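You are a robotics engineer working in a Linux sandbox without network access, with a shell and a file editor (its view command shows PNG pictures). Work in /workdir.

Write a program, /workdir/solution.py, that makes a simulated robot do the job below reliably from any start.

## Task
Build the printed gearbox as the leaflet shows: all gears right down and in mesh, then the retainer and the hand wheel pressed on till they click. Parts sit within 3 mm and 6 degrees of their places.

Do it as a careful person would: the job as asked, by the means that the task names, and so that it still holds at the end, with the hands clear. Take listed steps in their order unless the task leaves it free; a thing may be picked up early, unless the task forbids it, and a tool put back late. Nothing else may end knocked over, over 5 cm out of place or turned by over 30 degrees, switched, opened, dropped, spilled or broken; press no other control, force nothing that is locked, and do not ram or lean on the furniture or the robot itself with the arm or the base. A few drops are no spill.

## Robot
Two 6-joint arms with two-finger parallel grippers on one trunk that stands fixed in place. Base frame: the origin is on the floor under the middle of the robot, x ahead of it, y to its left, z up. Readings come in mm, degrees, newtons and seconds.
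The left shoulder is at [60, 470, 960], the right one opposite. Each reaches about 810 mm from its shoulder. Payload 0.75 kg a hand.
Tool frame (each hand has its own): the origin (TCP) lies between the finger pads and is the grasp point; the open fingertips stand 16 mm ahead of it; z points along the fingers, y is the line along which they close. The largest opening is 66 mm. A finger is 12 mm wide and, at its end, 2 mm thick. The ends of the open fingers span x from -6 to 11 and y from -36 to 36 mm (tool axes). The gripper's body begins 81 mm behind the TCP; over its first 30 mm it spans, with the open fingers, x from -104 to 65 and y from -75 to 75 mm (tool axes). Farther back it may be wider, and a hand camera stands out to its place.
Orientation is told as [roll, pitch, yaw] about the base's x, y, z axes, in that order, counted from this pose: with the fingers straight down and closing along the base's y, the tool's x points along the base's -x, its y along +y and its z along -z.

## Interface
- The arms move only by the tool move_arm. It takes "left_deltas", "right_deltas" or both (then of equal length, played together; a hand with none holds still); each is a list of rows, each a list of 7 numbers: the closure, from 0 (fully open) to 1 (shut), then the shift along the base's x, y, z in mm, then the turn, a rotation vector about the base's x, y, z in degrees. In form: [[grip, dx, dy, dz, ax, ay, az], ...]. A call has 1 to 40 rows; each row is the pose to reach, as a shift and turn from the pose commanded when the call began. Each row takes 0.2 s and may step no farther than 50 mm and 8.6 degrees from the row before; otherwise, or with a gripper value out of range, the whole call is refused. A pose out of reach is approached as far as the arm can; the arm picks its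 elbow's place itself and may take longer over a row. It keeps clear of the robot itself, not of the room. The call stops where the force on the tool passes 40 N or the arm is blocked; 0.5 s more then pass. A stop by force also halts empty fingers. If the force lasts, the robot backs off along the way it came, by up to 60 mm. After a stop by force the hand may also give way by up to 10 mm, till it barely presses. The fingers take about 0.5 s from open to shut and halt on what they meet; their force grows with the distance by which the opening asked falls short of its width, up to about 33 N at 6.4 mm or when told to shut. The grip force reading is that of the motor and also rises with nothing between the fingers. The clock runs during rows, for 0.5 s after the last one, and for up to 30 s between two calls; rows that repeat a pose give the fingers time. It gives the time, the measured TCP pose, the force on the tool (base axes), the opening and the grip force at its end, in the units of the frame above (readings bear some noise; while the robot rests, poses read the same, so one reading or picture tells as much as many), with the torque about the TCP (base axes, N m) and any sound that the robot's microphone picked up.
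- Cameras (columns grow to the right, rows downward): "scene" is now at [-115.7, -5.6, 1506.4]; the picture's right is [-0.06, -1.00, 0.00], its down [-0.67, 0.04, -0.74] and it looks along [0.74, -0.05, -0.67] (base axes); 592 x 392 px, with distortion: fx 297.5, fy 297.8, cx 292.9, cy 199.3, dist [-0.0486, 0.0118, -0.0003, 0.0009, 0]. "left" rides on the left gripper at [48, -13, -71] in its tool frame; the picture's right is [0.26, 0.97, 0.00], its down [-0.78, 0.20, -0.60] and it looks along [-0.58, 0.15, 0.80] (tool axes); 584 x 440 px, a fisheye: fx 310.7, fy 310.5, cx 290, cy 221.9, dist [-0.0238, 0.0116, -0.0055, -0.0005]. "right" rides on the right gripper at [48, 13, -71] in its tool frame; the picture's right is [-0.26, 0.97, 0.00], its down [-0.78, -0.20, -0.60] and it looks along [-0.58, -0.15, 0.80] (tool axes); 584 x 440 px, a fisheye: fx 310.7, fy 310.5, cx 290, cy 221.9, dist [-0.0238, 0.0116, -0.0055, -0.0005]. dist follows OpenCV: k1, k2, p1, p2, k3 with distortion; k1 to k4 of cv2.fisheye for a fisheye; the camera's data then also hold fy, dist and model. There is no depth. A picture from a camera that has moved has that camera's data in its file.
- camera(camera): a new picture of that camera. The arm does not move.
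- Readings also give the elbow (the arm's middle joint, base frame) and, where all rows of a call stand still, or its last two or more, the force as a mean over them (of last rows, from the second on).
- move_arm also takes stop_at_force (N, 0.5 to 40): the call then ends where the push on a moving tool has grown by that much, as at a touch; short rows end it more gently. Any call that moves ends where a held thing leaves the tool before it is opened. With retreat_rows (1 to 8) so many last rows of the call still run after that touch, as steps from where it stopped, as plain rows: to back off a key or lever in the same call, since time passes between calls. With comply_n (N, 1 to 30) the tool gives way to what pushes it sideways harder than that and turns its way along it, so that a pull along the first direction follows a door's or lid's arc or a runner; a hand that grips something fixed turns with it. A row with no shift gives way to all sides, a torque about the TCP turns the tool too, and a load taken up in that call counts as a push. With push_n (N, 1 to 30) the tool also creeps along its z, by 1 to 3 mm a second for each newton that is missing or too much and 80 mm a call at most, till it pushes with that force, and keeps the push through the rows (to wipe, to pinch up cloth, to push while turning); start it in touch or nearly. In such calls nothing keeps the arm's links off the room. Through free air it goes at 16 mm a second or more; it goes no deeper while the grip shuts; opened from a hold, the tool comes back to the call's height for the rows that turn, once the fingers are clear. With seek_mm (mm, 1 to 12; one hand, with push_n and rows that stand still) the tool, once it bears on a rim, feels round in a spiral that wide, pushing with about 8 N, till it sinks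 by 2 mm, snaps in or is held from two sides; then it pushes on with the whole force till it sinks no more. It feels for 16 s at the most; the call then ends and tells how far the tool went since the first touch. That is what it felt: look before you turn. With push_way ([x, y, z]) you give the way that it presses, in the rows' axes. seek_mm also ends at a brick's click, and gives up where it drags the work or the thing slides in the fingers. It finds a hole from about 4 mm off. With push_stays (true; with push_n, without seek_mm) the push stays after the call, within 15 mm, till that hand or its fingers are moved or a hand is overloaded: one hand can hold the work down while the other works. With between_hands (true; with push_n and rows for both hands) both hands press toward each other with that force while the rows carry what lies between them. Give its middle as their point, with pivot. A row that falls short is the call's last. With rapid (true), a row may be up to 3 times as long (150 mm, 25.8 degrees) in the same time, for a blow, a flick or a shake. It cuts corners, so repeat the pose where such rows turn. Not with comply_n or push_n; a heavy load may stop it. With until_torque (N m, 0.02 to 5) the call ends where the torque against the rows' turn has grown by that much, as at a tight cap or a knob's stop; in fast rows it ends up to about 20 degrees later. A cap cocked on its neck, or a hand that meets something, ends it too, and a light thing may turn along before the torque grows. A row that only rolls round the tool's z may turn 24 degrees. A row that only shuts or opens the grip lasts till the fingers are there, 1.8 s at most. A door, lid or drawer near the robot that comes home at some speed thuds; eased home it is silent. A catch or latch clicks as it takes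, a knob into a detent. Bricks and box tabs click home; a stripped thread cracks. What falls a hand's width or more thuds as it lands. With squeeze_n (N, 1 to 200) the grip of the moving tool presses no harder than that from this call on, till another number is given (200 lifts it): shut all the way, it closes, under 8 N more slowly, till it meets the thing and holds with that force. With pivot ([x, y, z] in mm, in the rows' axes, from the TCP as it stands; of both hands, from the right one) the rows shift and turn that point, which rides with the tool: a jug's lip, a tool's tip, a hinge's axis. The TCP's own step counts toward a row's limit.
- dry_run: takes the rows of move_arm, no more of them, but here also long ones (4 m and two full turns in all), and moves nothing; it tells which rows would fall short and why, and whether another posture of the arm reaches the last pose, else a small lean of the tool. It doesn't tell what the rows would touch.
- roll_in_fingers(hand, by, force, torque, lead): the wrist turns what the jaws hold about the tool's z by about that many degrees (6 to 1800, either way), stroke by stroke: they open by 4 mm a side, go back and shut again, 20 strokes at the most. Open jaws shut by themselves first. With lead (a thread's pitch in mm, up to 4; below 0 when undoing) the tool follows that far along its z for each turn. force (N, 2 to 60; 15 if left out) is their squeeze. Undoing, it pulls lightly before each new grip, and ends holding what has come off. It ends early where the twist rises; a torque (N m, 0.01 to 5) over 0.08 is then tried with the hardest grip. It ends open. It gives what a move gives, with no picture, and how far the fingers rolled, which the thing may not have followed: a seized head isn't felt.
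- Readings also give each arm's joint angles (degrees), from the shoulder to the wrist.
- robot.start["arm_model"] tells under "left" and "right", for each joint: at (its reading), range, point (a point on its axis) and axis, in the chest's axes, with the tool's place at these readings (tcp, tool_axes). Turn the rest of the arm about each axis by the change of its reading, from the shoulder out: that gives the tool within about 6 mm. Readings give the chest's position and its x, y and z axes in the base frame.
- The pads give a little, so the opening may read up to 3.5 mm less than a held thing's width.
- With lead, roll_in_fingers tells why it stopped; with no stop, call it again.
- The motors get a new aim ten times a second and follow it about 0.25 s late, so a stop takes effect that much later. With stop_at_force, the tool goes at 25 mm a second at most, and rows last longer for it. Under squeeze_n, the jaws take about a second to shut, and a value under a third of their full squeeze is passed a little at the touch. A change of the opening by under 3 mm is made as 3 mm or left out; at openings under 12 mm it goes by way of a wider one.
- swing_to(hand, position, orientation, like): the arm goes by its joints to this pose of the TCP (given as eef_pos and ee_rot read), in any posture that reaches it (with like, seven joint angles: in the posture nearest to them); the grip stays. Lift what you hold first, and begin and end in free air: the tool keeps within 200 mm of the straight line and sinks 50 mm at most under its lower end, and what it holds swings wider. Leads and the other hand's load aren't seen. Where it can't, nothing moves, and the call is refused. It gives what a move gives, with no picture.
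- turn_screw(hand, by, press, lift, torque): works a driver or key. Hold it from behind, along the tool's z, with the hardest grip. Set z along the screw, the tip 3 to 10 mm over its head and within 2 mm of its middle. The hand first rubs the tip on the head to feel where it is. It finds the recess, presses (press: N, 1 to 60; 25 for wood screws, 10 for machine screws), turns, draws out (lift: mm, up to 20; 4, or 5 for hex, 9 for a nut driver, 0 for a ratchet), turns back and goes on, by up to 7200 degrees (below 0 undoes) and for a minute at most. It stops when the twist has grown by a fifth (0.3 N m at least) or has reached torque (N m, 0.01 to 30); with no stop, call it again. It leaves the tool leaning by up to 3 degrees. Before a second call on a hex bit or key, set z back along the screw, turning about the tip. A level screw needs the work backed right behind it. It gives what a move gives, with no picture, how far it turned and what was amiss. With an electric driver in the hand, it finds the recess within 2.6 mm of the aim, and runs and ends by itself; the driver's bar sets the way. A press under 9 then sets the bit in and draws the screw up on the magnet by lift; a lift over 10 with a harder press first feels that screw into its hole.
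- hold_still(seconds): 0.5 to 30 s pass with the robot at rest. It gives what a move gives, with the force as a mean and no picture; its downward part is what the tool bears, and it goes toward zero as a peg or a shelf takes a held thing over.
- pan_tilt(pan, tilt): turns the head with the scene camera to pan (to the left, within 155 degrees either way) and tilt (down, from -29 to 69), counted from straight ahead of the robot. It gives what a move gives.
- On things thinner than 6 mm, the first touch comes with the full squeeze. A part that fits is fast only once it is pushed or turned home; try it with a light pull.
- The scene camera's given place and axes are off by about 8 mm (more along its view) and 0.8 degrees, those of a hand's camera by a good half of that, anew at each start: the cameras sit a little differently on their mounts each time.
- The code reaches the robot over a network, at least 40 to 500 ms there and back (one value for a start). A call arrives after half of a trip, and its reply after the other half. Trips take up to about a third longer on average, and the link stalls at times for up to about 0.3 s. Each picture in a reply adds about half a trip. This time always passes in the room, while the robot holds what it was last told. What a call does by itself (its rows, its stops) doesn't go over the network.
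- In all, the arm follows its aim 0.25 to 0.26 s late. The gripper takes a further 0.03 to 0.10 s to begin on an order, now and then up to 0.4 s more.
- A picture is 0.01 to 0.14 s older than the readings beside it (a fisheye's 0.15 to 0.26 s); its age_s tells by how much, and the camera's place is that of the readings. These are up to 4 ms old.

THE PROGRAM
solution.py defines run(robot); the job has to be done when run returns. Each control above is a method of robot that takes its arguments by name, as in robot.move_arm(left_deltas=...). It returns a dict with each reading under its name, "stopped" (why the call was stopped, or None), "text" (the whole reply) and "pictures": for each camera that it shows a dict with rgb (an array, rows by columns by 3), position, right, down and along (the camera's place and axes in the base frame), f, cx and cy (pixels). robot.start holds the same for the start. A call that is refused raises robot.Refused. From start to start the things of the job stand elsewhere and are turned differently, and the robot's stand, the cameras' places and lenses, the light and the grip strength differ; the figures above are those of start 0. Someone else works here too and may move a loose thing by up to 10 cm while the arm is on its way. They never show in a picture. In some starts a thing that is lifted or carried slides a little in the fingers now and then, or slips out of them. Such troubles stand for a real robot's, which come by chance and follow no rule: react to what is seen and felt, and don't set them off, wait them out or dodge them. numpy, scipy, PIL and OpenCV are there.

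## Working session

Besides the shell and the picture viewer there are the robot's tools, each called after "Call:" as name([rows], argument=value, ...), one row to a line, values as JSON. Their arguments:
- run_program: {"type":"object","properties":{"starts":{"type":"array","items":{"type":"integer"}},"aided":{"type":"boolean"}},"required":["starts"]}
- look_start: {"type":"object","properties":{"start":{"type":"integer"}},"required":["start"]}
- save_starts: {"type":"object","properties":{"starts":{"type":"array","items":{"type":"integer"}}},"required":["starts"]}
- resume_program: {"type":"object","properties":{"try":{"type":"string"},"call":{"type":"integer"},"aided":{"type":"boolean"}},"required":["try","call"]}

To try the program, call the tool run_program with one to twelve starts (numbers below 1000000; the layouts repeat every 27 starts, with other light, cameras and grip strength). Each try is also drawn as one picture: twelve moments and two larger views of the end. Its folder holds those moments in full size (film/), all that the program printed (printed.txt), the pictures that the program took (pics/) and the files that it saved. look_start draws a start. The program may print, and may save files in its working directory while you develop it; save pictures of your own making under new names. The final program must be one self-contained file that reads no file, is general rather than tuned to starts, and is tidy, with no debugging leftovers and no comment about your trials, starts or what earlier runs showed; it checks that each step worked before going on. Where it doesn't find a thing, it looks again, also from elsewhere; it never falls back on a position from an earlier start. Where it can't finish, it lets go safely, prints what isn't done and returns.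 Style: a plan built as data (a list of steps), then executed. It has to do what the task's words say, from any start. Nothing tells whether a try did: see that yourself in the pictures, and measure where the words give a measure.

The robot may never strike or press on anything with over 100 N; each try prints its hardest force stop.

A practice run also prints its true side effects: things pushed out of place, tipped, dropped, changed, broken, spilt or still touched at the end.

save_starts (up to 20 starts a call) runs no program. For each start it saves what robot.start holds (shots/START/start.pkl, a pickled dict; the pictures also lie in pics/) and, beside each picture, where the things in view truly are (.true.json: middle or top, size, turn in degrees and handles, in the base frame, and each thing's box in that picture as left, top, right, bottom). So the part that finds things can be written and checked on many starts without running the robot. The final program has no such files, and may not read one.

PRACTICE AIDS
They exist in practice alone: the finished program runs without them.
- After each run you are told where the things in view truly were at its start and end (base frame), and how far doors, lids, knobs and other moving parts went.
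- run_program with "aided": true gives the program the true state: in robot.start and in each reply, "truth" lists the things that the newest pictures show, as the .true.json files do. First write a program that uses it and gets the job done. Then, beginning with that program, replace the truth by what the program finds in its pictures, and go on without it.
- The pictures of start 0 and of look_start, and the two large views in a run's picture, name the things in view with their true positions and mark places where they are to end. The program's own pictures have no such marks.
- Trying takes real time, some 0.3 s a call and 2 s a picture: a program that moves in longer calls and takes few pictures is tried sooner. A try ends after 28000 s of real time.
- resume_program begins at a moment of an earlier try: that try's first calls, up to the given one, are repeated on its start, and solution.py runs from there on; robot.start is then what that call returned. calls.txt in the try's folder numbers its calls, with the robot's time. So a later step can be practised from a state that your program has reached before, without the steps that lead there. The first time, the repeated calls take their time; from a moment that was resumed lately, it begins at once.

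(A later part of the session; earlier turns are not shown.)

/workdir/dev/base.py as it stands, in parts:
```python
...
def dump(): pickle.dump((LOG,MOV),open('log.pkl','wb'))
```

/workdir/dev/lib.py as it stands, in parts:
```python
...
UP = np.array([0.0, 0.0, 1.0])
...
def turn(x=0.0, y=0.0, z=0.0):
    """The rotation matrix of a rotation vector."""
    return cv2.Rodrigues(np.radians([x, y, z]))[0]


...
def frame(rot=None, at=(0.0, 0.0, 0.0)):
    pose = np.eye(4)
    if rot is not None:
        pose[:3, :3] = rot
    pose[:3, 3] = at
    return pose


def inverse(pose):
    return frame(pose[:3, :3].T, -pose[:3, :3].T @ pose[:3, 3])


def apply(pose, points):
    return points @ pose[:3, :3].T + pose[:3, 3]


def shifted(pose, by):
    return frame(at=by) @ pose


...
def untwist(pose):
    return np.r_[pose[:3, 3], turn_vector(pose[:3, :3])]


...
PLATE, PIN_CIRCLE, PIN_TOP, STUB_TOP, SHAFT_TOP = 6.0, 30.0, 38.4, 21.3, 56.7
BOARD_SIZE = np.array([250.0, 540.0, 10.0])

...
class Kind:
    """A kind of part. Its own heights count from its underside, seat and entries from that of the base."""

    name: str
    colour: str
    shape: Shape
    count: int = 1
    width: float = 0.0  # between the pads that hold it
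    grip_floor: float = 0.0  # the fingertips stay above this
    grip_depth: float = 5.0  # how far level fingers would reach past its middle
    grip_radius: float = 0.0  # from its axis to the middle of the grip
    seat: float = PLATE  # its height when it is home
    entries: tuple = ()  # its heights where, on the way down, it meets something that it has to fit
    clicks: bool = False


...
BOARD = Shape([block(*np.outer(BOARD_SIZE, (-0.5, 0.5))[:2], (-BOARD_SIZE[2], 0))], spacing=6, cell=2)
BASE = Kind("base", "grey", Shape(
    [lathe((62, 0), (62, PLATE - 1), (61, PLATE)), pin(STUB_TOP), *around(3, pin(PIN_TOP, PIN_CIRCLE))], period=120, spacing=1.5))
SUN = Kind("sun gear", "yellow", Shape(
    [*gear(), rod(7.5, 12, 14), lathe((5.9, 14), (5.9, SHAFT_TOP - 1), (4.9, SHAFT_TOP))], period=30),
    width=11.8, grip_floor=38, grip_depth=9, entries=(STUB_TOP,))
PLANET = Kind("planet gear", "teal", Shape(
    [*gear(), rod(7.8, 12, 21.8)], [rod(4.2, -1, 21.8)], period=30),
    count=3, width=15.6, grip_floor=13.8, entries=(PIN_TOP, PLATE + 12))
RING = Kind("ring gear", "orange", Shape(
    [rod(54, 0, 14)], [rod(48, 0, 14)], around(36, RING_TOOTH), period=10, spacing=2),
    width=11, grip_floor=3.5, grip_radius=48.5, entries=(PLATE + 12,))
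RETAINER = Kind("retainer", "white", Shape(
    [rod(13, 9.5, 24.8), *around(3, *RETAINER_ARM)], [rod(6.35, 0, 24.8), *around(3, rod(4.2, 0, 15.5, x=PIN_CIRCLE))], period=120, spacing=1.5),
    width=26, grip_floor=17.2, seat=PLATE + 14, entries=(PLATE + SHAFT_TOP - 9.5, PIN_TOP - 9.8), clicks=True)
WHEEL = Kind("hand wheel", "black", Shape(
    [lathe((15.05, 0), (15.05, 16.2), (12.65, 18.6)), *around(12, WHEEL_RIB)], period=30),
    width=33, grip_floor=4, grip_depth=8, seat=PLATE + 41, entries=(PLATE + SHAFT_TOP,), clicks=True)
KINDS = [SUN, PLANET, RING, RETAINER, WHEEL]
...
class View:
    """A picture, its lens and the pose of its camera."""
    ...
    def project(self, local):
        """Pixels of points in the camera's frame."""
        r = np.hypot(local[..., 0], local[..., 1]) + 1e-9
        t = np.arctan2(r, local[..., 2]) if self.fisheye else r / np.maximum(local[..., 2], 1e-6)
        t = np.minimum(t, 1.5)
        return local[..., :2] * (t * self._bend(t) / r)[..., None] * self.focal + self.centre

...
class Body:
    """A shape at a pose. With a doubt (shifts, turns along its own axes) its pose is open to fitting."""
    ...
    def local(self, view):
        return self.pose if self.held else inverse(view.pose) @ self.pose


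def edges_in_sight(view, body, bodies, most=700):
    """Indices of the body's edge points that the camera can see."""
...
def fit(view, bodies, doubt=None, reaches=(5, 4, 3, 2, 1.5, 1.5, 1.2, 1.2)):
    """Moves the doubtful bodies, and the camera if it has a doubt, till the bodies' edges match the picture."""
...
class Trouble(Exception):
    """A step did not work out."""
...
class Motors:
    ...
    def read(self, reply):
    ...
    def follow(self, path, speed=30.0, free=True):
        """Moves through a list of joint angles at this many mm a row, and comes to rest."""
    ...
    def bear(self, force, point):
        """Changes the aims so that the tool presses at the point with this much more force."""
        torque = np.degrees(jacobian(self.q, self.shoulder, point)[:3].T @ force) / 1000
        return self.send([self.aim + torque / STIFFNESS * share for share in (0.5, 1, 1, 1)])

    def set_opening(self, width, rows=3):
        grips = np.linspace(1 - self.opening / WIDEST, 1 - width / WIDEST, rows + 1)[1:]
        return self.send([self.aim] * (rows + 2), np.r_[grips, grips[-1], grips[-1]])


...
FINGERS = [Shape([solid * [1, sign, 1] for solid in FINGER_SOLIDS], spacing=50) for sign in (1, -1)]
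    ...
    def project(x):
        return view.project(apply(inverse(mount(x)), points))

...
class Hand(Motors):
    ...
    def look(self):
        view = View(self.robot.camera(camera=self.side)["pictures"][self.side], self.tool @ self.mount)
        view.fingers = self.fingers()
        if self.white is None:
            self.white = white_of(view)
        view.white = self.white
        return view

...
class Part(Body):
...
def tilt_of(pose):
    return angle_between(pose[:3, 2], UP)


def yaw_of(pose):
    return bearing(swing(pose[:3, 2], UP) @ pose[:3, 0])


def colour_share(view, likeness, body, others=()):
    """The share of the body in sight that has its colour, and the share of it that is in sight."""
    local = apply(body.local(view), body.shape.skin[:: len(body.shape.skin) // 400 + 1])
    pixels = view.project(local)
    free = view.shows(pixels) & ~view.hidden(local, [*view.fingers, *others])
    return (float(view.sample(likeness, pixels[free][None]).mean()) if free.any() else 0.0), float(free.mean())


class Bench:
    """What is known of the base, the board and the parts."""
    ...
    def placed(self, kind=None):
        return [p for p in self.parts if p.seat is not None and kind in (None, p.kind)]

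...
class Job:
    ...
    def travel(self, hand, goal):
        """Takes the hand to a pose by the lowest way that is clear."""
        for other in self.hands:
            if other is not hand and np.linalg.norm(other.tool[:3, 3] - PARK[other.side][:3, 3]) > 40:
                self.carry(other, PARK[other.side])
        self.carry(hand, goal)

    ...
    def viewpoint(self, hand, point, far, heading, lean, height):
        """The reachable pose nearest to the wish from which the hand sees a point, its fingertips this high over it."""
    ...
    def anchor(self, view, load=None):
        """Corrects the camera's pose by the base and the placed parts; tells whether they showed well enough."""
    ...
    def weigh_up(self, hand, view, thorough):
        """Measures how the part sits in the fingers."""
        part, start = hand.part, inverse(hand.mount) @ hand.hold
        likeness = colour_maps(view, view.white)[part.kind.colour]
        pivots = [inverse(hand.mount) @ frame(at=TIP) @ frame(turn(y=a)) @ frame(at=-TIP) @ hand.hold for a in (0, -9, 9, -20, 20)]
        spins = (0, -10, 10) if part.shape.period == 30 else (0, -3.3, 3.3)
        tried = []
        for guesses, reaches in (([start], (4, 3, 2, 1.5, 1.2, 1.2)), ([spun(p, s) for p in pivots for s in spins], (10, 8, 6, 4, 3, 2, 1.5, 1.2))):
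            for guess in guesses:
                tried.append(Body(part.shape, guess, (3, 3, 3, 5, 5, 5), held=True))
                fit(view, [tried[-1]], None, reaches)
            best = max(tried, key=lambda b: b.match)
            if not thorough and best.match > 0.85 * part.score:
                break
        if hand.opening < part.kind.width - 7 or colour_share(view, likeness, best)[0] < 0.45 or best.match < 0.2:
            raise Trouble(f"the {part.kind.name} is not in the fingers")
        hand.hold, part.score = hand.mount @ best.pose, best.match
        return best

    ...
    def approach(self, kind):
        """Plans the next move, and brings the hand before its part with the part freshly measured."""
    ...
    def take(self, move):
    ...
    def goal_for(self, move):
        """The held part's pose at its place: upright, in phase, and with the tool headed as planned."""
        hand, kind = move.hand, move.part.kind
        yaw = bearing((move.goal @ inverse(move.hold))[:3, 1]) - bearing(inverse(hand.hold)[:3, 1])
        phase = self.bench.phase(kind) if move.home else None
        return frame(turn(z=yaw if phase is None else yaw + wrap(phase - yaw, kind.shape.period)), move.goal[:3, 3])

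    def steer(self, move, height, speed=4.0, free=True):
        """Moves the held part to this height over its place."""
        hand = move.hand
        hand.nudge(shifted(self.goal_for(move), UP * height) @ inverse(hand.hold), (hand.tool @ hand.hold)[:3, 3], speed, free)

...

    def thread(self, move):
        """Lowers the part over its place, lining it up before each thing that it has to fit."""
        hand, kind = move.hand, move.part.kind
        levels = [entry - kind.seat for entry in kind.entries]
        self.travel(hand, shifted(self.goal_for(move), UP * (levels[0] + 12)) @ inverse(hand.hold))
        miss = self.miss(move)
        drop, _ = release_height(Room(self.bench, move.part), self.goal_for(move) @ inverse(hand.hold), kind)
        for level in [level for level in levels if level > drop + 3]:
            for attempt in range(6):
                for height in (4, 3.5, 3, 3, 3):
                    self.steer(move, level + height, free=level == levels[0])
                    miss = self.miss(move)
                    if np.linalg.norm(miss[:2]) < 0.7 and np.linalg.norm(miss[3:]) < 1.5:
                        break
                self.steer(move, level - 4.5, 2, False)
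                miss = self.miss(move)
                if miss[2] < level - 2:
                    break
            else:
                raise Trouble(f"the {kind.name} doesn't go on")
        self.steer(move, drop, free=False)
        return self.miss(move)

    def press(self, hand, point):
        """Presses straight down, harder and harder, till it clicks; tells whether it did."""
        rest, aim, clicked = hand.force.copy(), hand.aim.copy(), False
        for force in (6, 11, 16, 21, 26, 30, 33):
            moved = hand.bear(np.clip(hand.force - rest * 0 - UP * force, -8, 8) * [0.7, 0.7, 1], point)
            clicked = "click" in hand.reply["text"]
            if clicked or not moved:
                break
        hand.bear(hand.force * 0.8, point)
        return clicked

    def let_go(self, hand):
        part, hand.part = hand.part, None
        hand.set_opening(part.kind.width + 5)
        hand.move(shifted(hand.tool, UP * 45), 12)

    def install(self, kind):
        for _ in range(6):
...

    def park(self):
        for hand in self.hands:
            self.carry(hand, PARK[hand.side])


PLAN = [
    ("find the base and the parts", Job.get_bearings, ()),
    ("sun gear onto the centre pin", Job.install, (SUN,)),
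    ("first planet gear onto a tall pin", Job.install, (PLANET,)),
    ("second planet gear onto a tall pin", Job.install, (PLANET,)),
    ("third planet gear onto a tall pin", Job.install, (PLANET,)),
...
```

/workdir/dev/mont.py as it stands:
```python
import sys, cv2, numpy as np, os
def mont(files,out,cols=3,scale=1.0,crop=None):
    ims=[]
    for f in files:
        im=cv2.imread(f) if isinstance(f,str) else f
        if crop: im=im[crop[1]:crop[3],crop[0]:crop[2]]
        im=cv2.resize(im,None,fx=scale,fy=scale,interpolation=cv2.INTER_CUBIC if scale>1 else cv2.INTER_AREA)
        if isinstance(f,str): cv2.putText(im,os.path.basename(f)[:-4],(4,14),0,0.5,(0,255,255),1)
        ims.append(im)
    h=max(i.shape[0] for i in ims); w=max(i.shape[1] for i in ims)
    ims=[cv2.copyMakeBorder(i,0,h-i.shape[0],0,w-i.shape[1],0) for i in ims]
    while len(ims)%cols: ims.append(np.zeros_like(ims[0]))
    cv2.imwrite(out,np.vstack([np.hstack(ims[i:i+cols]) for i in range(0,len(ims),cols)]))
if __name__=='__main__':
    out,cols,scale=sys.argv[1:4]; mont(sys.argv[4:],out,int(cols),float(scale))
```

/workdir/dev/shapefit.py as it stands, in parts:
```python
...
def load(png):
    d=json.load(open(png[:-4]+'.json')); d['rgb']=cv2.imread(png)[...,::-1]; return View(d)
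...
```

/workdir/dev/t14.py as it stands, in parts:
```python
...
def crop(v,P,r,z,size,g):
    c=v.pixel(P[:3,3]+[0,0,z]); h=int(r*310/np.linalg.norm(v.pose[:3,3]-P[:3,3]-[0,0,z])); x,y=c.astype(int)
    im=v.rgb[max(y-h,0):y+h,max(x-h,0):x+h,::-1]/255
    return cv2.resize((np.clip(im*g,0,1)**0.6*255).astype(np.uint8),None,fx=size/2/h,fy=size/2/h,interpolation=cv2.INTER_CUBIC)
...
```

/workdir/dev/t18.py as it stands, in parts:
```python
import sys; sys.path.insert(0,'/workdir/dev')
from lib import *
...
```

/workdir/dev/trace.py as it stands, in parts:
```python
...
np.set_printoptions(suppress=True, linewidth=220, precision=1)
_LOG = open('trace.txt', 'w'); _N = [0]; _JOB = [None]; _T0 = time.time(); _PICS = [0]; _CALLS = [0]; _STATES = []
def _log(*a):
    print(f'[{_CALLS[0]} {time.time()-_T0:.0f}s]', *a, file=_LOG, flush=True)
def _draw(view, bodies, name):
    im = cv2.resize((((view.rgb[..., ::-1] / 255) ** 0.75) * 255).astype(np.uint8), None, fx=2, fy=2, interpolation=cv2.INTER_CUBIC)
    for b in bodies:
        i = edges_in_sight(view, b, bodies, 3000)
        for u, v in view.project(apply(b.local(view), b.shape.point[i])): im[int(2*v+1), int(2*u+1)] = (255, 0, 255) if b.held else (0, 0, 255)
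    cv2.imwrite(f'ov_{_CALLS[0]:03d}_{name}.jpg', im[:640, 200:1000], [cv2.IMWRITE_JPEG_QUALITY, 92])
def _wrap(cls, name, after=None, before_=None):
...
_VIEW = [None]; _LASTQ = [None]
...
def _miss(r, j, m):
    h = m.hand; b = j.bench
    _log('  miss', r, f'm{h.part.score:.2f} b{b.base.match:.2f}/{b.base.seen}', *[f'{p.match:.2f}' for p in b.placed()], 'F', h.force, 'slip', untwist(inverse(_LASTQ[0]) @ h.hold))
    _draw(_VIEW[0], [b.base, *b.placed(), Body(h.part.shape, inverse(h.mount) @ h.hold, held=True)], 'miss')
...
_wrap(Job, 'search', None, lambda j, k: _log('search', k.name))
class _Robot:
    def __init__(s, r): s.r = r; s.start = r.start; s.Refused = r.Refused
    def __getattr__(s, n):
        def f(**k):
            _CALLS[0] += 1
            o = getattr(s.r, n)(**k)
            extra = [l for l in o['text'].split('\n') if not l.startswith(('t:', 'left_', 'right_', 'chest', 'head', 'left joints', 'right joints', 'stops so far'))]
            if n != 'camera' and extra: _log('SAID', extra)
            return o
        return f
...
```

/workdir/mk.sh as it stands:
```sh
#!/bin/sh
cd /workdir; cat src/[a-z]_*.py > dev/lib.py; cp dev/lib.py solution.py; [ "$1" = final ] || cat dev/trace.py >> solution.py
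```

View /workdir/v/m.png

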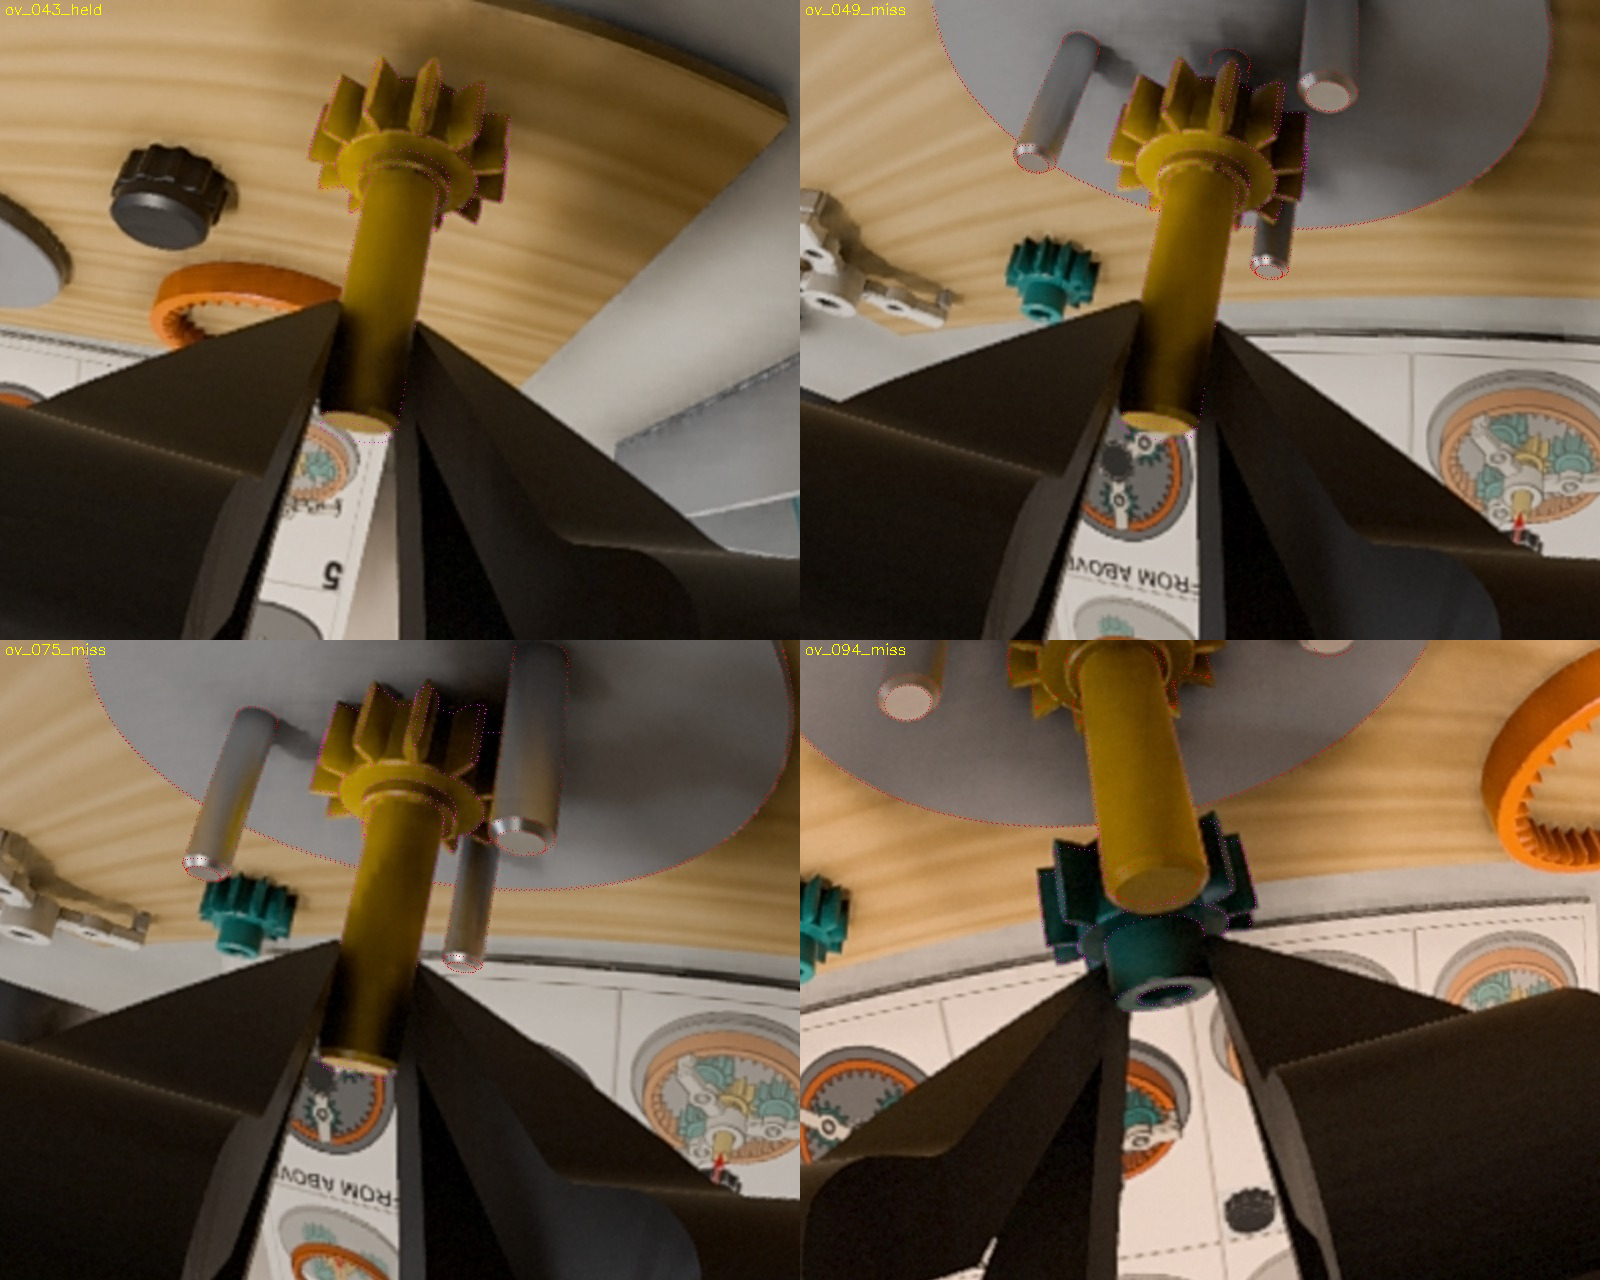

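```bash
cd /workdir && sed -n 40,56p runs/009_start3/calls.txt | cut -c1-200; cat > solution.py <<'E'
import numpy as np, time
def run(robot):
    def show(tag, r):
        extra=[l for l in r['text'].split('\n') if not l.startswith(('t:', 'left_', 'right_', 'chest', 'head', 'left joints', 'right joints', 'stops so far'))]
        print(tag, r['t'], r['left_eef_pos'], r['left_wrist_force'], r['stopped'], extra)
    show('start', robot.start) if 't' in robot.start else None
    g = 1 - 3.8/66
    show('side', robot.move_arm(left_deltas=[[g,1.0,-1.0,0,0,0,0]]*3))
    show('seek', robot.move_arm(left_deltas=[[g,0,0,0,0,0,0]]*5, push_n=6, seek_mm=3, push_way=[0,0,-1]))
    r=robot.camera(camera='left')
    print([t for t in r.get('truth',[]) if t['name'] in('sun gear','gearbox base')])
E
```

```text
40 87.8 s camera
41 90.4 s move_arm
42 92.4 s move_arm
43 92.5 s camera
44 98.2 s move_arm
45 98.3 s camera
46 99.6 s move_arm
47 99.7 s camera
48 101.0 s move_arm
49 101.2 s camera
50 103.7 s move_arm
51 103.8 s camera
52 105.1 s move_arm
53 105.2 s camera
54 106.9 s move_arm
55 107.0 s camera
56 108.3 s move_arm
```

Call:
resume_program(try="009_start3", call=48, aided=true)

```text
start 3: the program ran to its end; ended at 106 s after 3 calls; force stops 0; side effects: gb sun is still touched; picture: runs/010_start3/film.png
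truly, at the start (base frame, mm): sun gear middle [437.0, 183.0, 779.0], turned 179.0 degrees; planet gear middle [405.0, -97.0, 752.0], turned 91.0 degrees; planet gear middle [472.0, -205.0, 762.0], turned -73.0 degrees; planet gear middle [628.0, -115.0, 762.0], turned -56.0 degrees; ring gear middle [606.0, 140.0, 757.0], turned -78.0 degrees; three-armed retainer middle [600.0, -206.0, 763.0], turned -70.0 degrees; hand wheel middle [503.0, 115.0, 759.0], turned 8.0 degrees; gearbox base middle [555.0, -10.0, 771.0], turned -90.0 degrees; gearbox kit board middle [550.0, -10.0, 745.0], turned -90.0 degrees; folded teal t-shirt middle [522.0, -450.0, 792.0], turned -90.0 degrees; teal t-shirt middle [565.0, 474.0, 779.0], its own corners (two of the hem, then the upper outer ends) [[560.0, 393.0, 746.0], [542.0, 469.0, 745.0], [663.0, 490.0, 745.0], [492.0, 413.0, 747.0]], the middle of its top edge [618.0, 564.0, 745.0], 17% lying open; folded teal t-shirt middle [533.0, -451.0, 771.0], turned -89.0 degrees; washing tub middle [575.0, 465.0, 770.0], turned 0.0 degrees; folded teal t-shirt middle [525.0, -447.0, 750.0], turned -91.0 degrees
truly, at the end (base frame, mm): sun gear middle [555.0, -10.0, 790.0], turned 149.0 degrees; planet gear middle [405.0, -97.0, 752.0], turned 91.0 degrees; planet gear middle [472.0, -205.0, 762.0], turned -73.0 degrees; planet gear middle [628.0, -115.0, 762.0], turned -56.0 degrees; ring gear middle [606.0, 140.0, 757.0], turned -78.0 degrees; three-armed retainer middle [600.0, -206.0, 763.0], turned -70.0 degrees; hand wheel middle [503.0, 115.0, 759.0], turned 8.0 degrees; gearbox base middle [554.0, -10.0, 771.0], turned -90.0 degrees; gearbox kit board middle [550.0, -10.0, 745.0], turned -90.0 degrees; gearbox leaflet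 middle [814.0, -5.0, 873.0], turned -92.0 degrees; folded teal t-shirt middle [522.0, -450.0, 792.0], turned -90.0 degrees; folded teal t-shirt middle [533.0, -451.0, 771.0], turned -89.0 degrees; folded teal t-shirt middle [525.0, -447.0, 750.0], turned -91.0 degrees
start 101.0 [551.0, -7.8, 834.1] [-0.9, 1.4, 1.4] None []
side 102.2 [551.1, -7.7, 831.5] [-5.4, 5.4, 1.6] None []
seek 106.1 [551.2, -8.9, 818.4] [-1.4, 0.7, 5.9] stopped in row 5 (left hand): it sank and bears again, or is held from two sides; the commanded pose is now the measured one ['the left tool went since the first touch: [-0.8, -0.4, -13.0]', 'stopped in row 5 (left hand): it sank and bears again, or is held from two sides; the commanded pose is now the measured one']
[{'name': 'sun gear', 'centre': [555.0, -10.0, 790.0], 'size': [34.0, 34.0, 58.0], 'yaw': 149.0, 'tilt': 3, 'foot_top_z': [760.0, 820.0]}, {'name': 'gearbox base', 'centre': [554.0, -10.0, 771.0], 'size': [122.0, 122.0, 42.0], 'yaw': -90.0, 'tilt': 0, 'foot_top_z': [750.0, 792.0]}]
```

```bash
cd /workdir && cat > dev/off.py <<'E'
"""offline helpers: rebuild the views of a run"""
import sys, os, json, pickle, glob
os.environ['OMP_NUM_THREADS']='1'
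sys.path.insert(0,'/workdir/dev')
from lib import *
import lib
from mont import mont
np.set_printoptions(suppress=True, linewidth=220, precision=2)
KIND={k.name:k for k in KINDS}
def pic(png):
    j=json.load(open(png[:-4]+'.json')); j['rgb']=cv2.imread(png)[...,::-1].copy()
    for a,b in(('fx','f'),):
        if b not in j: j[b]=j[a]
    return j
def looks(run):
    run='/workdir/runs/'+run
    st=pickle.load(open(run+'/states.pkl','rb'))
    files=[f for f in sorted(glob.glob(run+'/pics/*.png')) if not f.endswith('scene.png') and not os.path.basename(f).startswith('000')]
    files=files[-len(st):]
    out={}
    for f,(call,side,pose,mount,opening,white,held,base,board,parts) in zip(files,st):
        assert side in f
        out[call]=dict(f=f,side=side,pose=pose,mount=mount,opening=opening,white=white,held=held,base=base,board=board,parts=parts)
    return out
def setup(L):
    v=View(pic(L['f']),L['pose'].copy()); v.white=L['white']
    v.fingers=[Body(s,inverse(L['mount'])@frame(at=[0,sg*L['opening']/2,0]),held=True) for s,sg in zip(FINGERS,(1,-1))]
    b=Bench(L['base'].copy()); b.board.pose=L['board'].copy()
    for n,p,seat in L['parts']: b.parts.append(Part(KIND[n].shape,p.copy(),kind=KIND[n],seat=seat,score=0.8))
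    held=None if L['held'] is None else Body(KIND[L['held'][0]].shape,inverse(L['mount'])@L['held'][1],(3,3,3,5,5,5),held=True)
    return v,b,held
def draw(view,bodies,z=2,crop=None,gamma=0.7):
    im=cv2.resize((((view.rgb[...,::-1]/255)**gamma)*255).astype(np.uint8),None,fx=z,fy=z,interpolation=cv2.INTER_CUBIC)
    for b in bodies:
        if not b.used: continue
        i=edges_in_sight(view,b,bodies,3000)
        for u,w in view.project(apply(b.local(view),b.shape.point[i])):
            cv2.circle(im,(int(z*(u+.5)),int(z*(w+.5))),1 if z>3 else 0,(255,0,255) if b.held else (0,0,255),-1)
    if crop: im=im[crop[1]*z:crop[3]*z,crop[0]*z:crop[2]*z]
    return im
E
cat > dev/t40.py <<'E'
from off import *
L=looks('009_start3'); print(list(L))
for c in (78,81,94):
    v,b,h=setup(L[c])
    sun=b.placed(SUN)[0]
    sun.doubt=(3,3,3,3,3,5)
    fit(v,[b.base,sun]+([h] if h else []),(3,3,3,1,1,1),(6,5,4,3,2,1.5,1.2,1.2,1.2))
    print(c,untwist(inverse(b.base.pose)@frame(turn(z=0),sun.pose[:3,3]))[:3],tilt_of(sun.pose),sun.match,sun.seen,b.base.match,b.base.seen, v.pose[:3,3])
    cv2.imwrite(f'/workdir/v/o{c}.png',draw(v,[b.base,sun],3,(130,0,460,260)))
mont(['/workdir/v/o78.png','/workdir/v/o94.png'],'/workdir/v/m.png',2)
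E
cd dev && python t40.py
```

```text
[7, 9, 11, 13, 16, 18, 20, 22, 25, 28, 30, 34, 36, 38, 40, 43, 45, 47, 49, 51, 53, 55, 57, 59, 61, 63, 65, 67, 69, 71, 73, 75, 78, 81, 83, 87, 89, 92, 94, 96]
78 [ 1.3  -0.47  7.43] 0.6915415065175574 0.7647900925221957 216 0.7176335282951799 430 [481.23  43.59 873.78]
81 [ 0.36 -0.36  6.  ] 0.007542982759082362 0.7478459330176852 10 0.6208968675061396 361 [ 369.23 -206.56  836.36]
94 [-0.85  0.    3.93] 0.42365509717886307 0.3813882568678635 294 0.8002440961816464 369 [495.11  -8.31 852.95]
```

View /workdir/v/m.png

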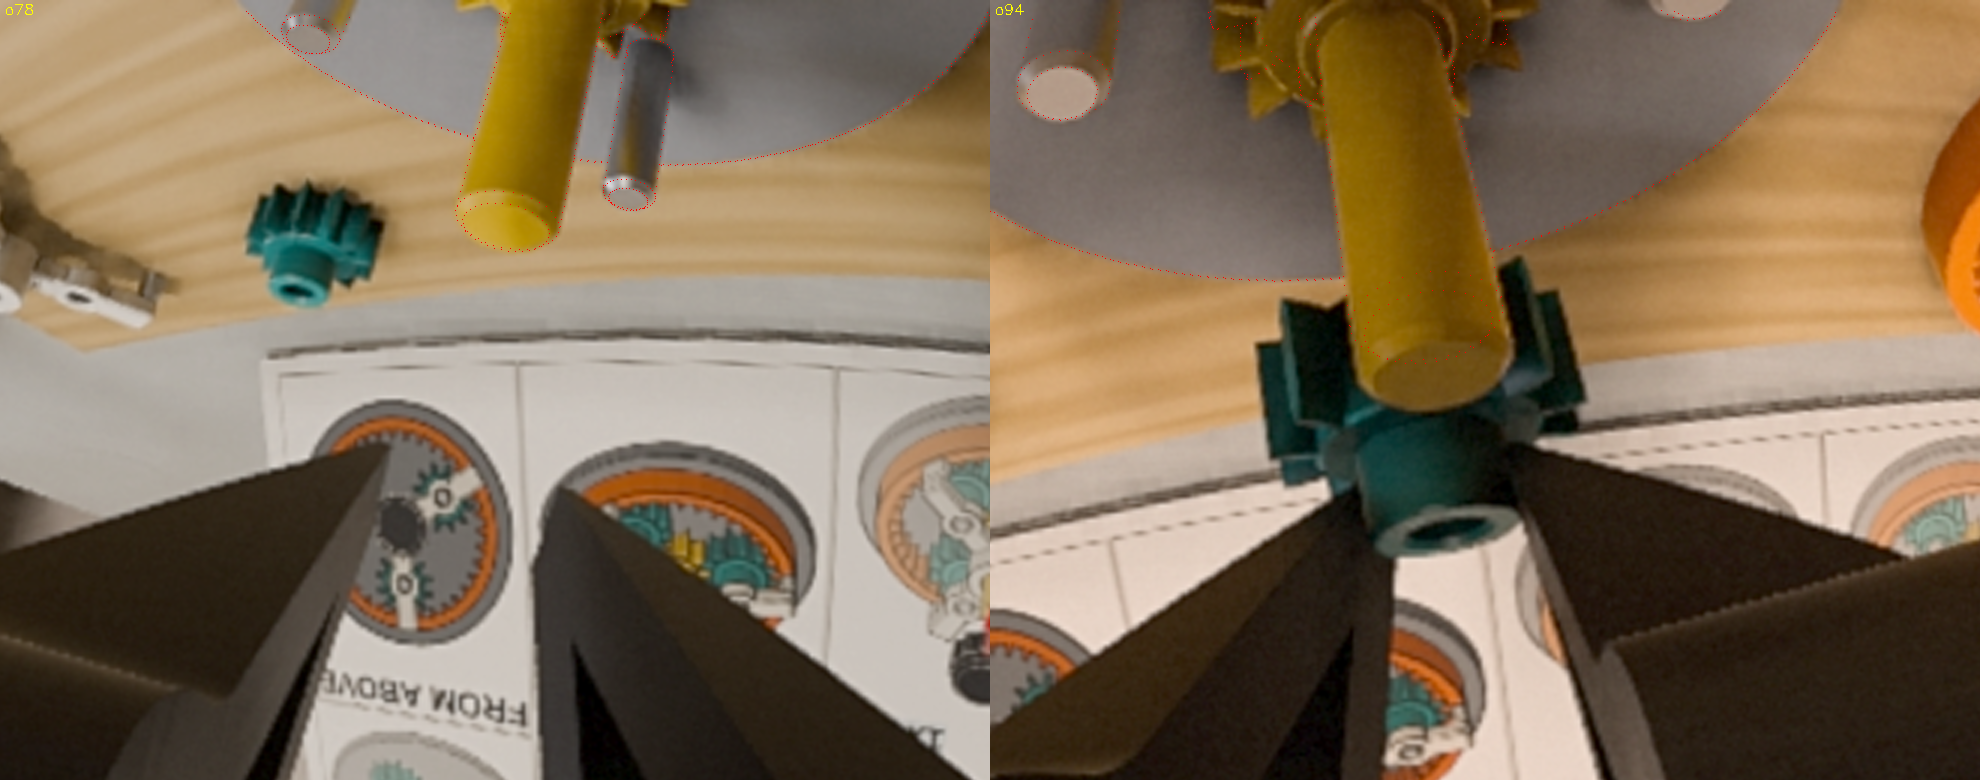

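```bash
cd /workdir && python - <<'E'
import re
def sub(f,a,b,n=1):
    s=open(f).read(); assert s.count(a)>=1,(f,a); open(f,'w').write(s.replace(a,b) if n==0 else s.replace(a,b,n))
sub('src/c_kit.py','seat: float = PLATE  #','seat: float = SEAT  #')
sub('src/c_kit.py','BOARD_SIZE = np','SEAT = PLATE + 2.5\nBOARD_SIZE = np')
sub('src/c_kit.py','entries=(PIN_TOP, PLATE + 12))','entries=(PIN_TOP + 2, SEAT + 12))')
sub('src/c_kit.py','entries=(PLATE + 12,))','entries=(SEAT + 12,))')
sub('src/c_kit.py','entries=(STUB_TOP,))','entries=(STUB_TOP + 2,))')
sub('src/c_kit.py','seat=PLATE + 14, entries=(PLATE + SHAFT_TOP - 9.5, PIN_TOP - 9.8)','seat=SEAT + 14, entries=(SEAT + SHAFT_TOP - 8, PIN_TOP - 7.8)')
sub('src/c_kit.py','seat=PLATE + 41, entries=(PLATE + SHAFT_TOP,)','seat=SEAT + 41, entries=(SEAT + SHAFT_TOP + 1,)')
sub('src/f_arm.py','''    def set_opening(self''','''    def seek(self, force, width):
        """Lets the held part feel its way into what lies under it, and go down as far as it will."""
        self.read(self.robot.move_arm(**{f"{self.side}_deltas": [[self.grip, 0, 0, 0, 0, 0, 0]] * 5},
                                      push_n=force, seek_mm=width, push_way=[0, 0, -1]))
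        self.aim = self.q.copy()

    def set_opening(self''')
s=open('src/h_job.py').read()
a=s.index('    def thread(self'); b=s.index('    def park(self')
s=s[:a]+'''    def thread(self, move):
        """Lowers the part over its place, lining it up before each thing that it has to fit."""
        hand, kind = move.hand, move.part.kind
        levels = [entry - kind.seat for entry in kind.entries]
        self.travel(hand, shifted(self.goal_for(move), UP * (levels[0] + 12)) @ inverse(hand.hold))
        miss = self.miss(move)
        for attempt in range(6):
            level = next((level for level in levels if level < miss[2] + 3), None)
            if level is None:
                return miss
            for height in (4, 3.5, 3, 3):
                self.steer(move, level + height, free=level == levels[0] and attempt == 0)
                miss = self.miss(move)
                if np.linalg.norm(miss[:2]) < 0.9 and np.linalg.norm(miss[3:]) < 1.5:
                    break
            hand.seek(5, 3)
            miss = self.miss(move)
        raise Trouble(f"the {kind.name} doesn't go on")

    def press(self, hand, point):
        """Presses straight down, harder and harder, till it clicks; tells whether it did."""
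        clicked = False
        for force in (6, 11, 16, 21, 26, 30, 33):
            moved = hand.bear(np.clip(hand.force - UP * force, -8, 8) * [0.7, 0.7, 1], point)
            clicked = "click" in hand.reply["text"]
            if clicked or not moved:
                break
        hand.bear(hand.force * 0.8, point)
        return clicked

    def let_go(self, hand):
        part, hand.part = hand.part, None
        hand.follow([hand.q], free=False)
        hand.set_opening(part.kind.width + 5)
        hand.move(shifted(hand.tool, UP * 30), 12)

    def inspect(self, hand):
        """Looks at the work from a little way off."""
        self.travel(hand, self.viewpoint(hand, self.bench.base.pose[:3, 3] + 20 * UP, 170, 0, 25, 55))
        view = hand.look()
        self.anchor(view)

    def deliver(self, move):
        hand, part = move.hand, move.part
        if move.home:
            self.thread(move)
            if part.kind.clicks:
                self.press(hand, part.pose[:3, 3])
                self.miss(move)
            part.pose, part.seat = self.goal_for(move), move.goal[:3, 3]
            self.let_go(hand)
            self.inspect(hand)
            return
        self.travel(hand, shifted(self.goal_for(move), UP * 22) @ inverse(hand.hold))
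        self.weigh_up(hand, hand.look(), False)
        self.steer(move, -1, free=False)
        part.pose, part.far = self.goal_for(move), np.inf
        self.let_go(hand)

    def install(self, kind):
        for _ in range(6):
            move = self.approach(kind)
            self.take(move)
            self.deliver(move)
            if move.home:
                return

'''+s[b:]
s=s.replace('''                fit(view, [tried[-1]], None, reaches)''','''                fit(view, [tried[-1], *others], None, reaches)''')
s=s.replace('''        tried = []
        for guesses''','''        tried, others = [], [Body(b.shape, b.pose, used=False) for b in [self.bench.base, *self.bench.placed()]]
        for guesses''')
s=s.replace('colour_share(view, likeness, best)[0] < 0.45','colour_share(view, likeness, best, others)[0] < 0.45')
open('src/h_job.py','w').write(s)

s=open('dev/trace.py').read()
s=s[:s.index('class _Robot')]
s=s.replace("print(f'[{_CALLS[0]} {time.time()-_T0:.0f}s]'","print(f'[{_CALLS[0]} {time.time()-_T0-_SIM[0]:.0f}+{_SIM[0]:.0f}s]'").replace("_STATES = []","_STATES = []; _SIM = [0]; _TRUTH = [None]; _STEP = [0]")
s=s.replace("'slip', untwist(inverse(_LASTQ[0]) @ h.hold))","'slip', untwist(inverse(_LASTQ[0]) @ h.hold), _tr(h.part))")
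s+='''def _tr(part):
    if not _TRUTH[0]: return ''
    base = [t for t in _TRUTH[0] if t['name'] == 'gearbox base']
    own = [t for t in _TRUTH[0] if part.kind.name in t['name']]
    if not base or not own: return ''
    t = min(own, key=lambda t: np.linalg.norm(np.array(t['centre']) - part.middle))
    return f"TRUE {np.array(t['centre'])-[*base[0]['centre'][:2],750]} tilt {t['tilt']} yaw {t['yaw']} base {base[0]['centre'][:2]} {base[0]['yaw']}"
_wrap(Hand, 'seek', lambda r, h, *a: _log('  seek ->', h.force, 'lead', h.lead))
_wrap(Job, 'let_go', lambda r, j, h: _log('let go'))
def _insp(r, j, h, *a):
    b = j.bench; _draw(_VIEW[0], [b.base, *b.placed()], 'insp')
    _log('inspect', f'b{b.base.match:.2f}', *[f'{p.kind.name[:3]} y{yaw_of(p.pose):.1f} m{p.match:.2f} {_tr(p)};' for p in b.placed()[-1:]])
_wrap(Job, 'inspect', _insp)
_SHARED = {k.name: k for k in [BASE, *KINDS]} | {k.name + '_s': k.shape for k in [BASE, *KINDS]} | {'board': BOARD}
def _snap(tag, *state):
    ids = {id(v): k for k, v in _SHARED.items()}
    with open(f'snap_{_CALLS[0]:03d}_{tag}.pkl', 'wb') as f:
        p = pickle.Pickler(f); p.persistent_id = lambda o: ids.get(id(o))
        p.dump((_STEP[0], _flat(state)))
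_CLS = {c.__name__: c for c in (Job, Hand, Bench, Body, Part, Planner, Move)}
def _flat(state):
    objs = []
    def enc(o):
        if type(o).__name__ in _CLS:
            if not any(o is x for x, _ in objs):
                d = {}; objs.append((o, d))
                d.update({k: enc(v) for k, v in o.__dict__.items() if k != 'reply'})
            return ('@', next(i for i, (x, _) in enumerate(objs) if x is o))
        if isinstance(o, list): return [enc(v) for v in o]
        return o
    top = enc(list(state))
    return top, [(type(o).__name__, d) for o, d in objs]
def _unflat(top, objs):
    made = [object.__new__(_CLS[n]) for n, _ in objs]
    def dec(o):
        if isinstance(o, tuple) and len(o) == 2 and isinstance(o[0], str) and o[0] == '@': return made[o[1]]
        if isinstance(o, list): return [dec(v) for v in o]
        return o
    for m, (_, d) in zip(made, objs): m.__dict__.update({k: dec(v) for k, v in d.items()})
    return dec(top)
_wrap(Job, 'deliver', None, lambda j, m: _snap('deliver', j, m))
def _step(n, name):
    def f(job, *a):
        _STEP[0] = n; _log('==', PLAN[n][0]); _snap('step', job)
        return getattr(job, name)(*a)
    return f
_NAMES = {'find': 'get_bearings', 'hands': 'park', 'check': 'check'}
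PLAN[:] = [(t, _step(n, _NAMES.get(t.split()[0], 'install')), a) for n, (t, f, a) in enumerate(PLAN)]
class _Robot:
    def __init__(s, r): s.r = r; s.start = r.start; s.Refused = r.Refused
    def __getattr__(s, n):
        def f(**k):
            _CALLS[0] += 1; t = time.time()
            o = getattr(s.r, n)(**k); _SIM[0] += time.time() - t
            if n == 'camera': _TRUTH[0] = o.get('truth')
            extra = [l for l in o['text'].split('\\n') if not l.startswith(('t:', 'left_', 'right_', 'chest', 'head', 'left joints', 'right joints', 'stops so far'))]
            if n != 'camera' and extra: _log('SAID', [e.replace('the commanded pose is now the measured one', 'CM')[:130] for e in extra])
            return o
        return f
_run = run
def run(robot):
    robot = _SHARED['robot'] = _Robot(robot)
    try:
        if _RESUME:
            u = pickle.Unpickler(open(_RESUME, 'rb')); u.persistent_load = _SHARED.__getitem__
            step, flat = u.load(); job, *rest = _unflat(*flat); _JOB[0] = job; _STEP[0] = step
            _CALLS[0] = int(os.path.basename(_RESUME).split('_')[1])
            if rest:
                job.deliver(*rest); step += rest[0].home
            for _, action, arguments in PLAN[step:step + _COUNT]: action(job, *arguments)
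        else: _run(robot)
    except Exception: traceback.print_exc(file=_LOG); print(traceback.format_exc()[-600:])
    pickle.dump(_STATES, open('states.pkl', 'wb')); _log('end')
'''
open('dev/trace.py','w').write(s)
open('mk.sh','w').write('''#!/bin/sh
cd /workdir; cat src/[a-z]_*.py > dev/lib.py; cp dev/lib.py solution.py
[ "$1" = final ] && exit
cat dev/trace.py >> solution.py
echo "_RESUME = '${1:+/workdir/runs/$1}'; _COUNT = ${2:-99}" >> solution.py
''')
E
./mk.sh && python -c "import solution"; rm -f trace.txt
```

```text
(no output)
```

Call:
run_program(starts=[3], aided=true)

```text
start 3: the program ran to its end; ended at 144 s after 57 calls; force stops 0; side effects: none; picture: runs/011_start3/film.png
truly, at the start (base frame, mm): sun gear middle [437.0, 183.0, 779.0], turned 179.0 degrees; planet gear middle [405.0, -97.0, 752.0], turned 91.0 degrees; planet gear middle [472.0, -205.0, 762.0], turned -73.0 degrees; planet gear middle [628.0, -115.0, 762.0], turned -56.0 degrees; ring gear middle [606.0, 140.0, 757.0], turned -78.0 degrees; three-armed retainer middle [600.0, -206.0, 763.0], turned -70.0 degrees; hand wheel middle [503.0, 115.0, 759.0], turned 8.0 degrees; gearbox base middle [555.0, -10.0, 771.0], turned -90.0 degrees; gearbox kit board middle [550.0, -10.0, 745.0], turned -90.0 degrees; folded teal t-shirt middle [522.0, -450.0, 792.0], turned -90.0 degrees; teal t-shirt middle [565.0, 474.0, 779.0], its own corners (two of the hem, then the upper outer ends) [[560.0, 393.0, 746.0], [542.0, 469.0, 745.0], [663.0, 490.0, 745.0], [492.0, 413.0, 747.0]], the middle of its top edge [618.0, 564.0, 745.0], 17% lying open; folded teal t-shirt middle [533.0, -451.0, 771.0], turned -89.0 degrees; washing tub middle [575.0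, 465.0, 770.0], turned 0.0 degrees; folded teal t-shirt middle [525.0, -447.0, 750.0], turned -91.0 degrees
truly, at the end (base frame, mm): sun gear middle [556.0, -11.0, 789.0], turned 147.0 degrees; planet gear middle [405.0, -97.0, 752.0], turned 91.0 degrees; planet gear middle [472.0, -205.0, 762.0], turned -73.0 degrees; planet gear middle [628.0, -115.0, 762.0], turned -56.0 degrees; ring gear middle [606.0, 140.0, 757.0], turned -78.0 degrees; three-armed retainer middle [600.0, -206.0, 763.0], turned -70.0 degrees; hand wheel middle [503.0, 115.0, 759.0], turned 8.0 degrees; gearbox base middle [556.0, -10.0, 771.0], turned -90.0 degrees; gearbox kit board middle [550.0, -10.0, 745.0], turned -90.0 degrees; folded teal t-shirt middle [522.0, -450.0, 792.0], turned -90.0 degrees; folded teal t-shirt middle [525.0, -447.0, 750.0], turned -91.0 degrees; folded teal t-shirt middle [533.0, -451.0, 771.0], turned -89.0 degrees; teal t-shirt middle [565.0, 474.0, 779.0], its own corners (two of the hem, then the upper outer ends) [[560.0, 393.0, 746.0], [542.0, 469.0, 745.0], [663.0, 490.0, 745.0], [492.0, 413.0, 747.0]], the middle of its top edge [618.0, 564.0, 745.0], 17% lying open; washing tub middle [575.0, 465.0, 770.0], turned 0.0 degrees; gearbox leaflet middle [814.0, -5.0, 873.0], turned -92.0 degrees
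Stopped: the planet gear is not between the fingers. Not done: first planet gear onto a tall pin; second planet gear onto a tall pin; third planet gear onto a tall pin; ring gear round the planets; retainer pressed on till it clicks; hand wheel pressed on till it clicks; hands clear.
```

```bash
cd /workdir/runs/011_start3 && cat trace.txt | cut -c1-260; ls pics | tail -8
```

```text
[0 0+0s] == find the base and the parts
[5 1+5s] spot [555.6 -19.4 745.2]
[22 19+36s] base [555.8  -6.  752. ] 0.35 board [549.   -2.4 752. ] ('left', array([0.3, 0.1, 0.1, 0.3, 0.1, 0.5]), array([ 47.2, -10.7, -69.6])) ('right', array([ 0.1,  0.1,  0.1,  1.2, -1.7, -3.3]), array([ 46.1,  14.2, -73.6]))
[22 20+36s]    sun ge [434.1 181.1 756.1] tilt 14 yaw 10 s0.93 d257
[22 20+36s]    planet [406.7 -92.6 740.9] tilt 0 yaw 2 s0.95 d236
[22 20+36s]    planet [ 474.5 -200.4  750.5] tilt 0 yaw 16 s0.94 d270
[22 20+36s]    planet [ 628.8 -110.5  751. ] tilt 0 yaw 5 s0.89 d218
[22 20+36s]    ring g [605.8 144.4 748.4] tilt 0 yaw 3 s0.64 d193
[22 20+36s]    retain [ 592.2 -205.7  748.4] tilt 0 yaw 20 s0.93 d259
[22 20+36s]    hand w [ 535.3 -333.2  765.2] tilt 154 yaw 11 s0.86 d387
[22 20+36s] == sun gear onto the centre pin
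[22 20+36s] plan left sun ge [434.1 181.1 756.1] tilt 14 yaw 10 s0.93 d257 cost 0.6 pick hd -75 ln 27 open 34 -> home [555.8  -6.  760.5] hd -50 ln 40 q [-43.  55.  57. -11.  28.  14.]
[25 20+51s] plan left sun ge [436.8 186.  750.8] tilt 0 yaw -1 s0.86 d138 cost 0.6 pick hd -6 ln 40 open 34 -> home [555.8  -6.  760.5] hd -40 ln 40 q [-45.  55.  57.   6.  28. -10.]
[27 21+57s] plan left sun ge [437.3 185.5 750.8] tilt 1 yaw 28 s0.85 d138 cost 0.1 pick hd -7 ln 41 open 34 -> home [555.8  -6.  760.5] hd -40 ln 40 q [-45.  55.  57.   6.  28. -10.]
[34 21+70s] held sun gear m0.58 open 10.4 change [-0.9 -0.   0.   0.2  1.5 -0.1] tip in part [ 5.1 -3.5 40.7]
[36 21+78s]   miss [-3.3  2.6 21.   0.8  0.4 -0.1] m0.57 b0.69/645 F [-2.8  2.9  1.2] slip [ 0.   0.2  0.   0.1 -0.2  0.2] TRUE [-3.  2. 60.] tilt 1 yaw 145.0 base [555.0, -10.0] -90.0
[36 21+78s]  steer 18.8
[38 21+80s]   miss [ 2.2 -0.8 21.8  0.1  0.3  0.2] m0.57 b0.67/609 F [-1.4  2.   0.7] slip [ 0.  -0.  -0.1  0.2  0.4  0.1] TRUE [ 3. -1. 61.] tilt 1 yaw 146.0 base [555.0, -10.0] -90.0
[38 21+80s]  steer 18.3
[40 21+82s]   miss [ 1.3 -1.3 19.9  0.2  0.1  0.3] m0.58 b0.67/622 F [ 0.7 -0.3  1.7] slip [ 0.1  0.  -0.   0.1 -0.   0.1] TRUE [ 2. -2. 59.] tilt 1 yaw 146.0 base [555.0, -10.0] -90.0
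[40 21+82s]  steer 17.8
[42 21+85s]   miss [-0.2 -0.2 16.3  0.2  0.   0.1] m0.59 b0.69/647 F [ 0.5 -1.2  1.2] slip [-0.1  0.   0.1 -0.1 -0.2 -0. ] TRUE [ 0. -1. 55.] tilt 1 yaw 146.0 base [555.0, -10.0] -90.0
[43 21+91s] SAID ['the left tool went since the first touch: [1.2, -0.6, -13.0]', 'stopped in row 5 (left hand): it sank and bears again, or is held from two sides; CM']
[43 21+91s]   seek -> [-0.4 -0.4  3.4] lead [ 0.1 -1.4 -0.3 -0.1 -0.1  0.2]
[44 21+93s]   miss [-0.8  0.6  0.4  1.1  1.2  0.5] m0.55 b0.68/690 F [-0.4 -0.4  3.4] slip [-1.4  1.2  0.1  1.2  1.4  1.1] TRUE [ 0. -1. 39.] tilt 1 yaw 147.0 base [556.0, -10.0] -90.0
[47 21+100s] let go
[49 21+103s] inspect b0.69 sun y-2.7 m0.65 TRUE [ 0. -1. 39.] tilt 0 yaw 147.0 base [556.0, -10.0] -90.0;
[49 21+103s] == first planet gear onto a tall pin
[49 36+103s] plan right planet [ 474.5 -200.4  750.5] tilt 0 yaw 16 s0.94 d270 cost 3.6 pick hd 8 ln 45 open 38 -> home [585.8  -5.8 760.5] hd 10 ln 45 q [ 49.  65.  43. -43.  43.  67.]
[52 41+117s] plan right planet [ 473.5 -201.1  751. ] tilt 1 yaw 17 s0.79 d138 cost 3.3 pick hd 9 ln 46 open 38 -> home [585.8  -5.8 760.5] hd 10 ln 45 q [ 49.  65.  43. -43.  43.  67.]
[57 41+126s] TROUBLE in take the planet gear is not between the fingers
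[57 41+126s] end
056_left.json
056_left.png
062_left.json
062_left.png
066_right.json
066_right.png
071_right.json
071_right.png
```

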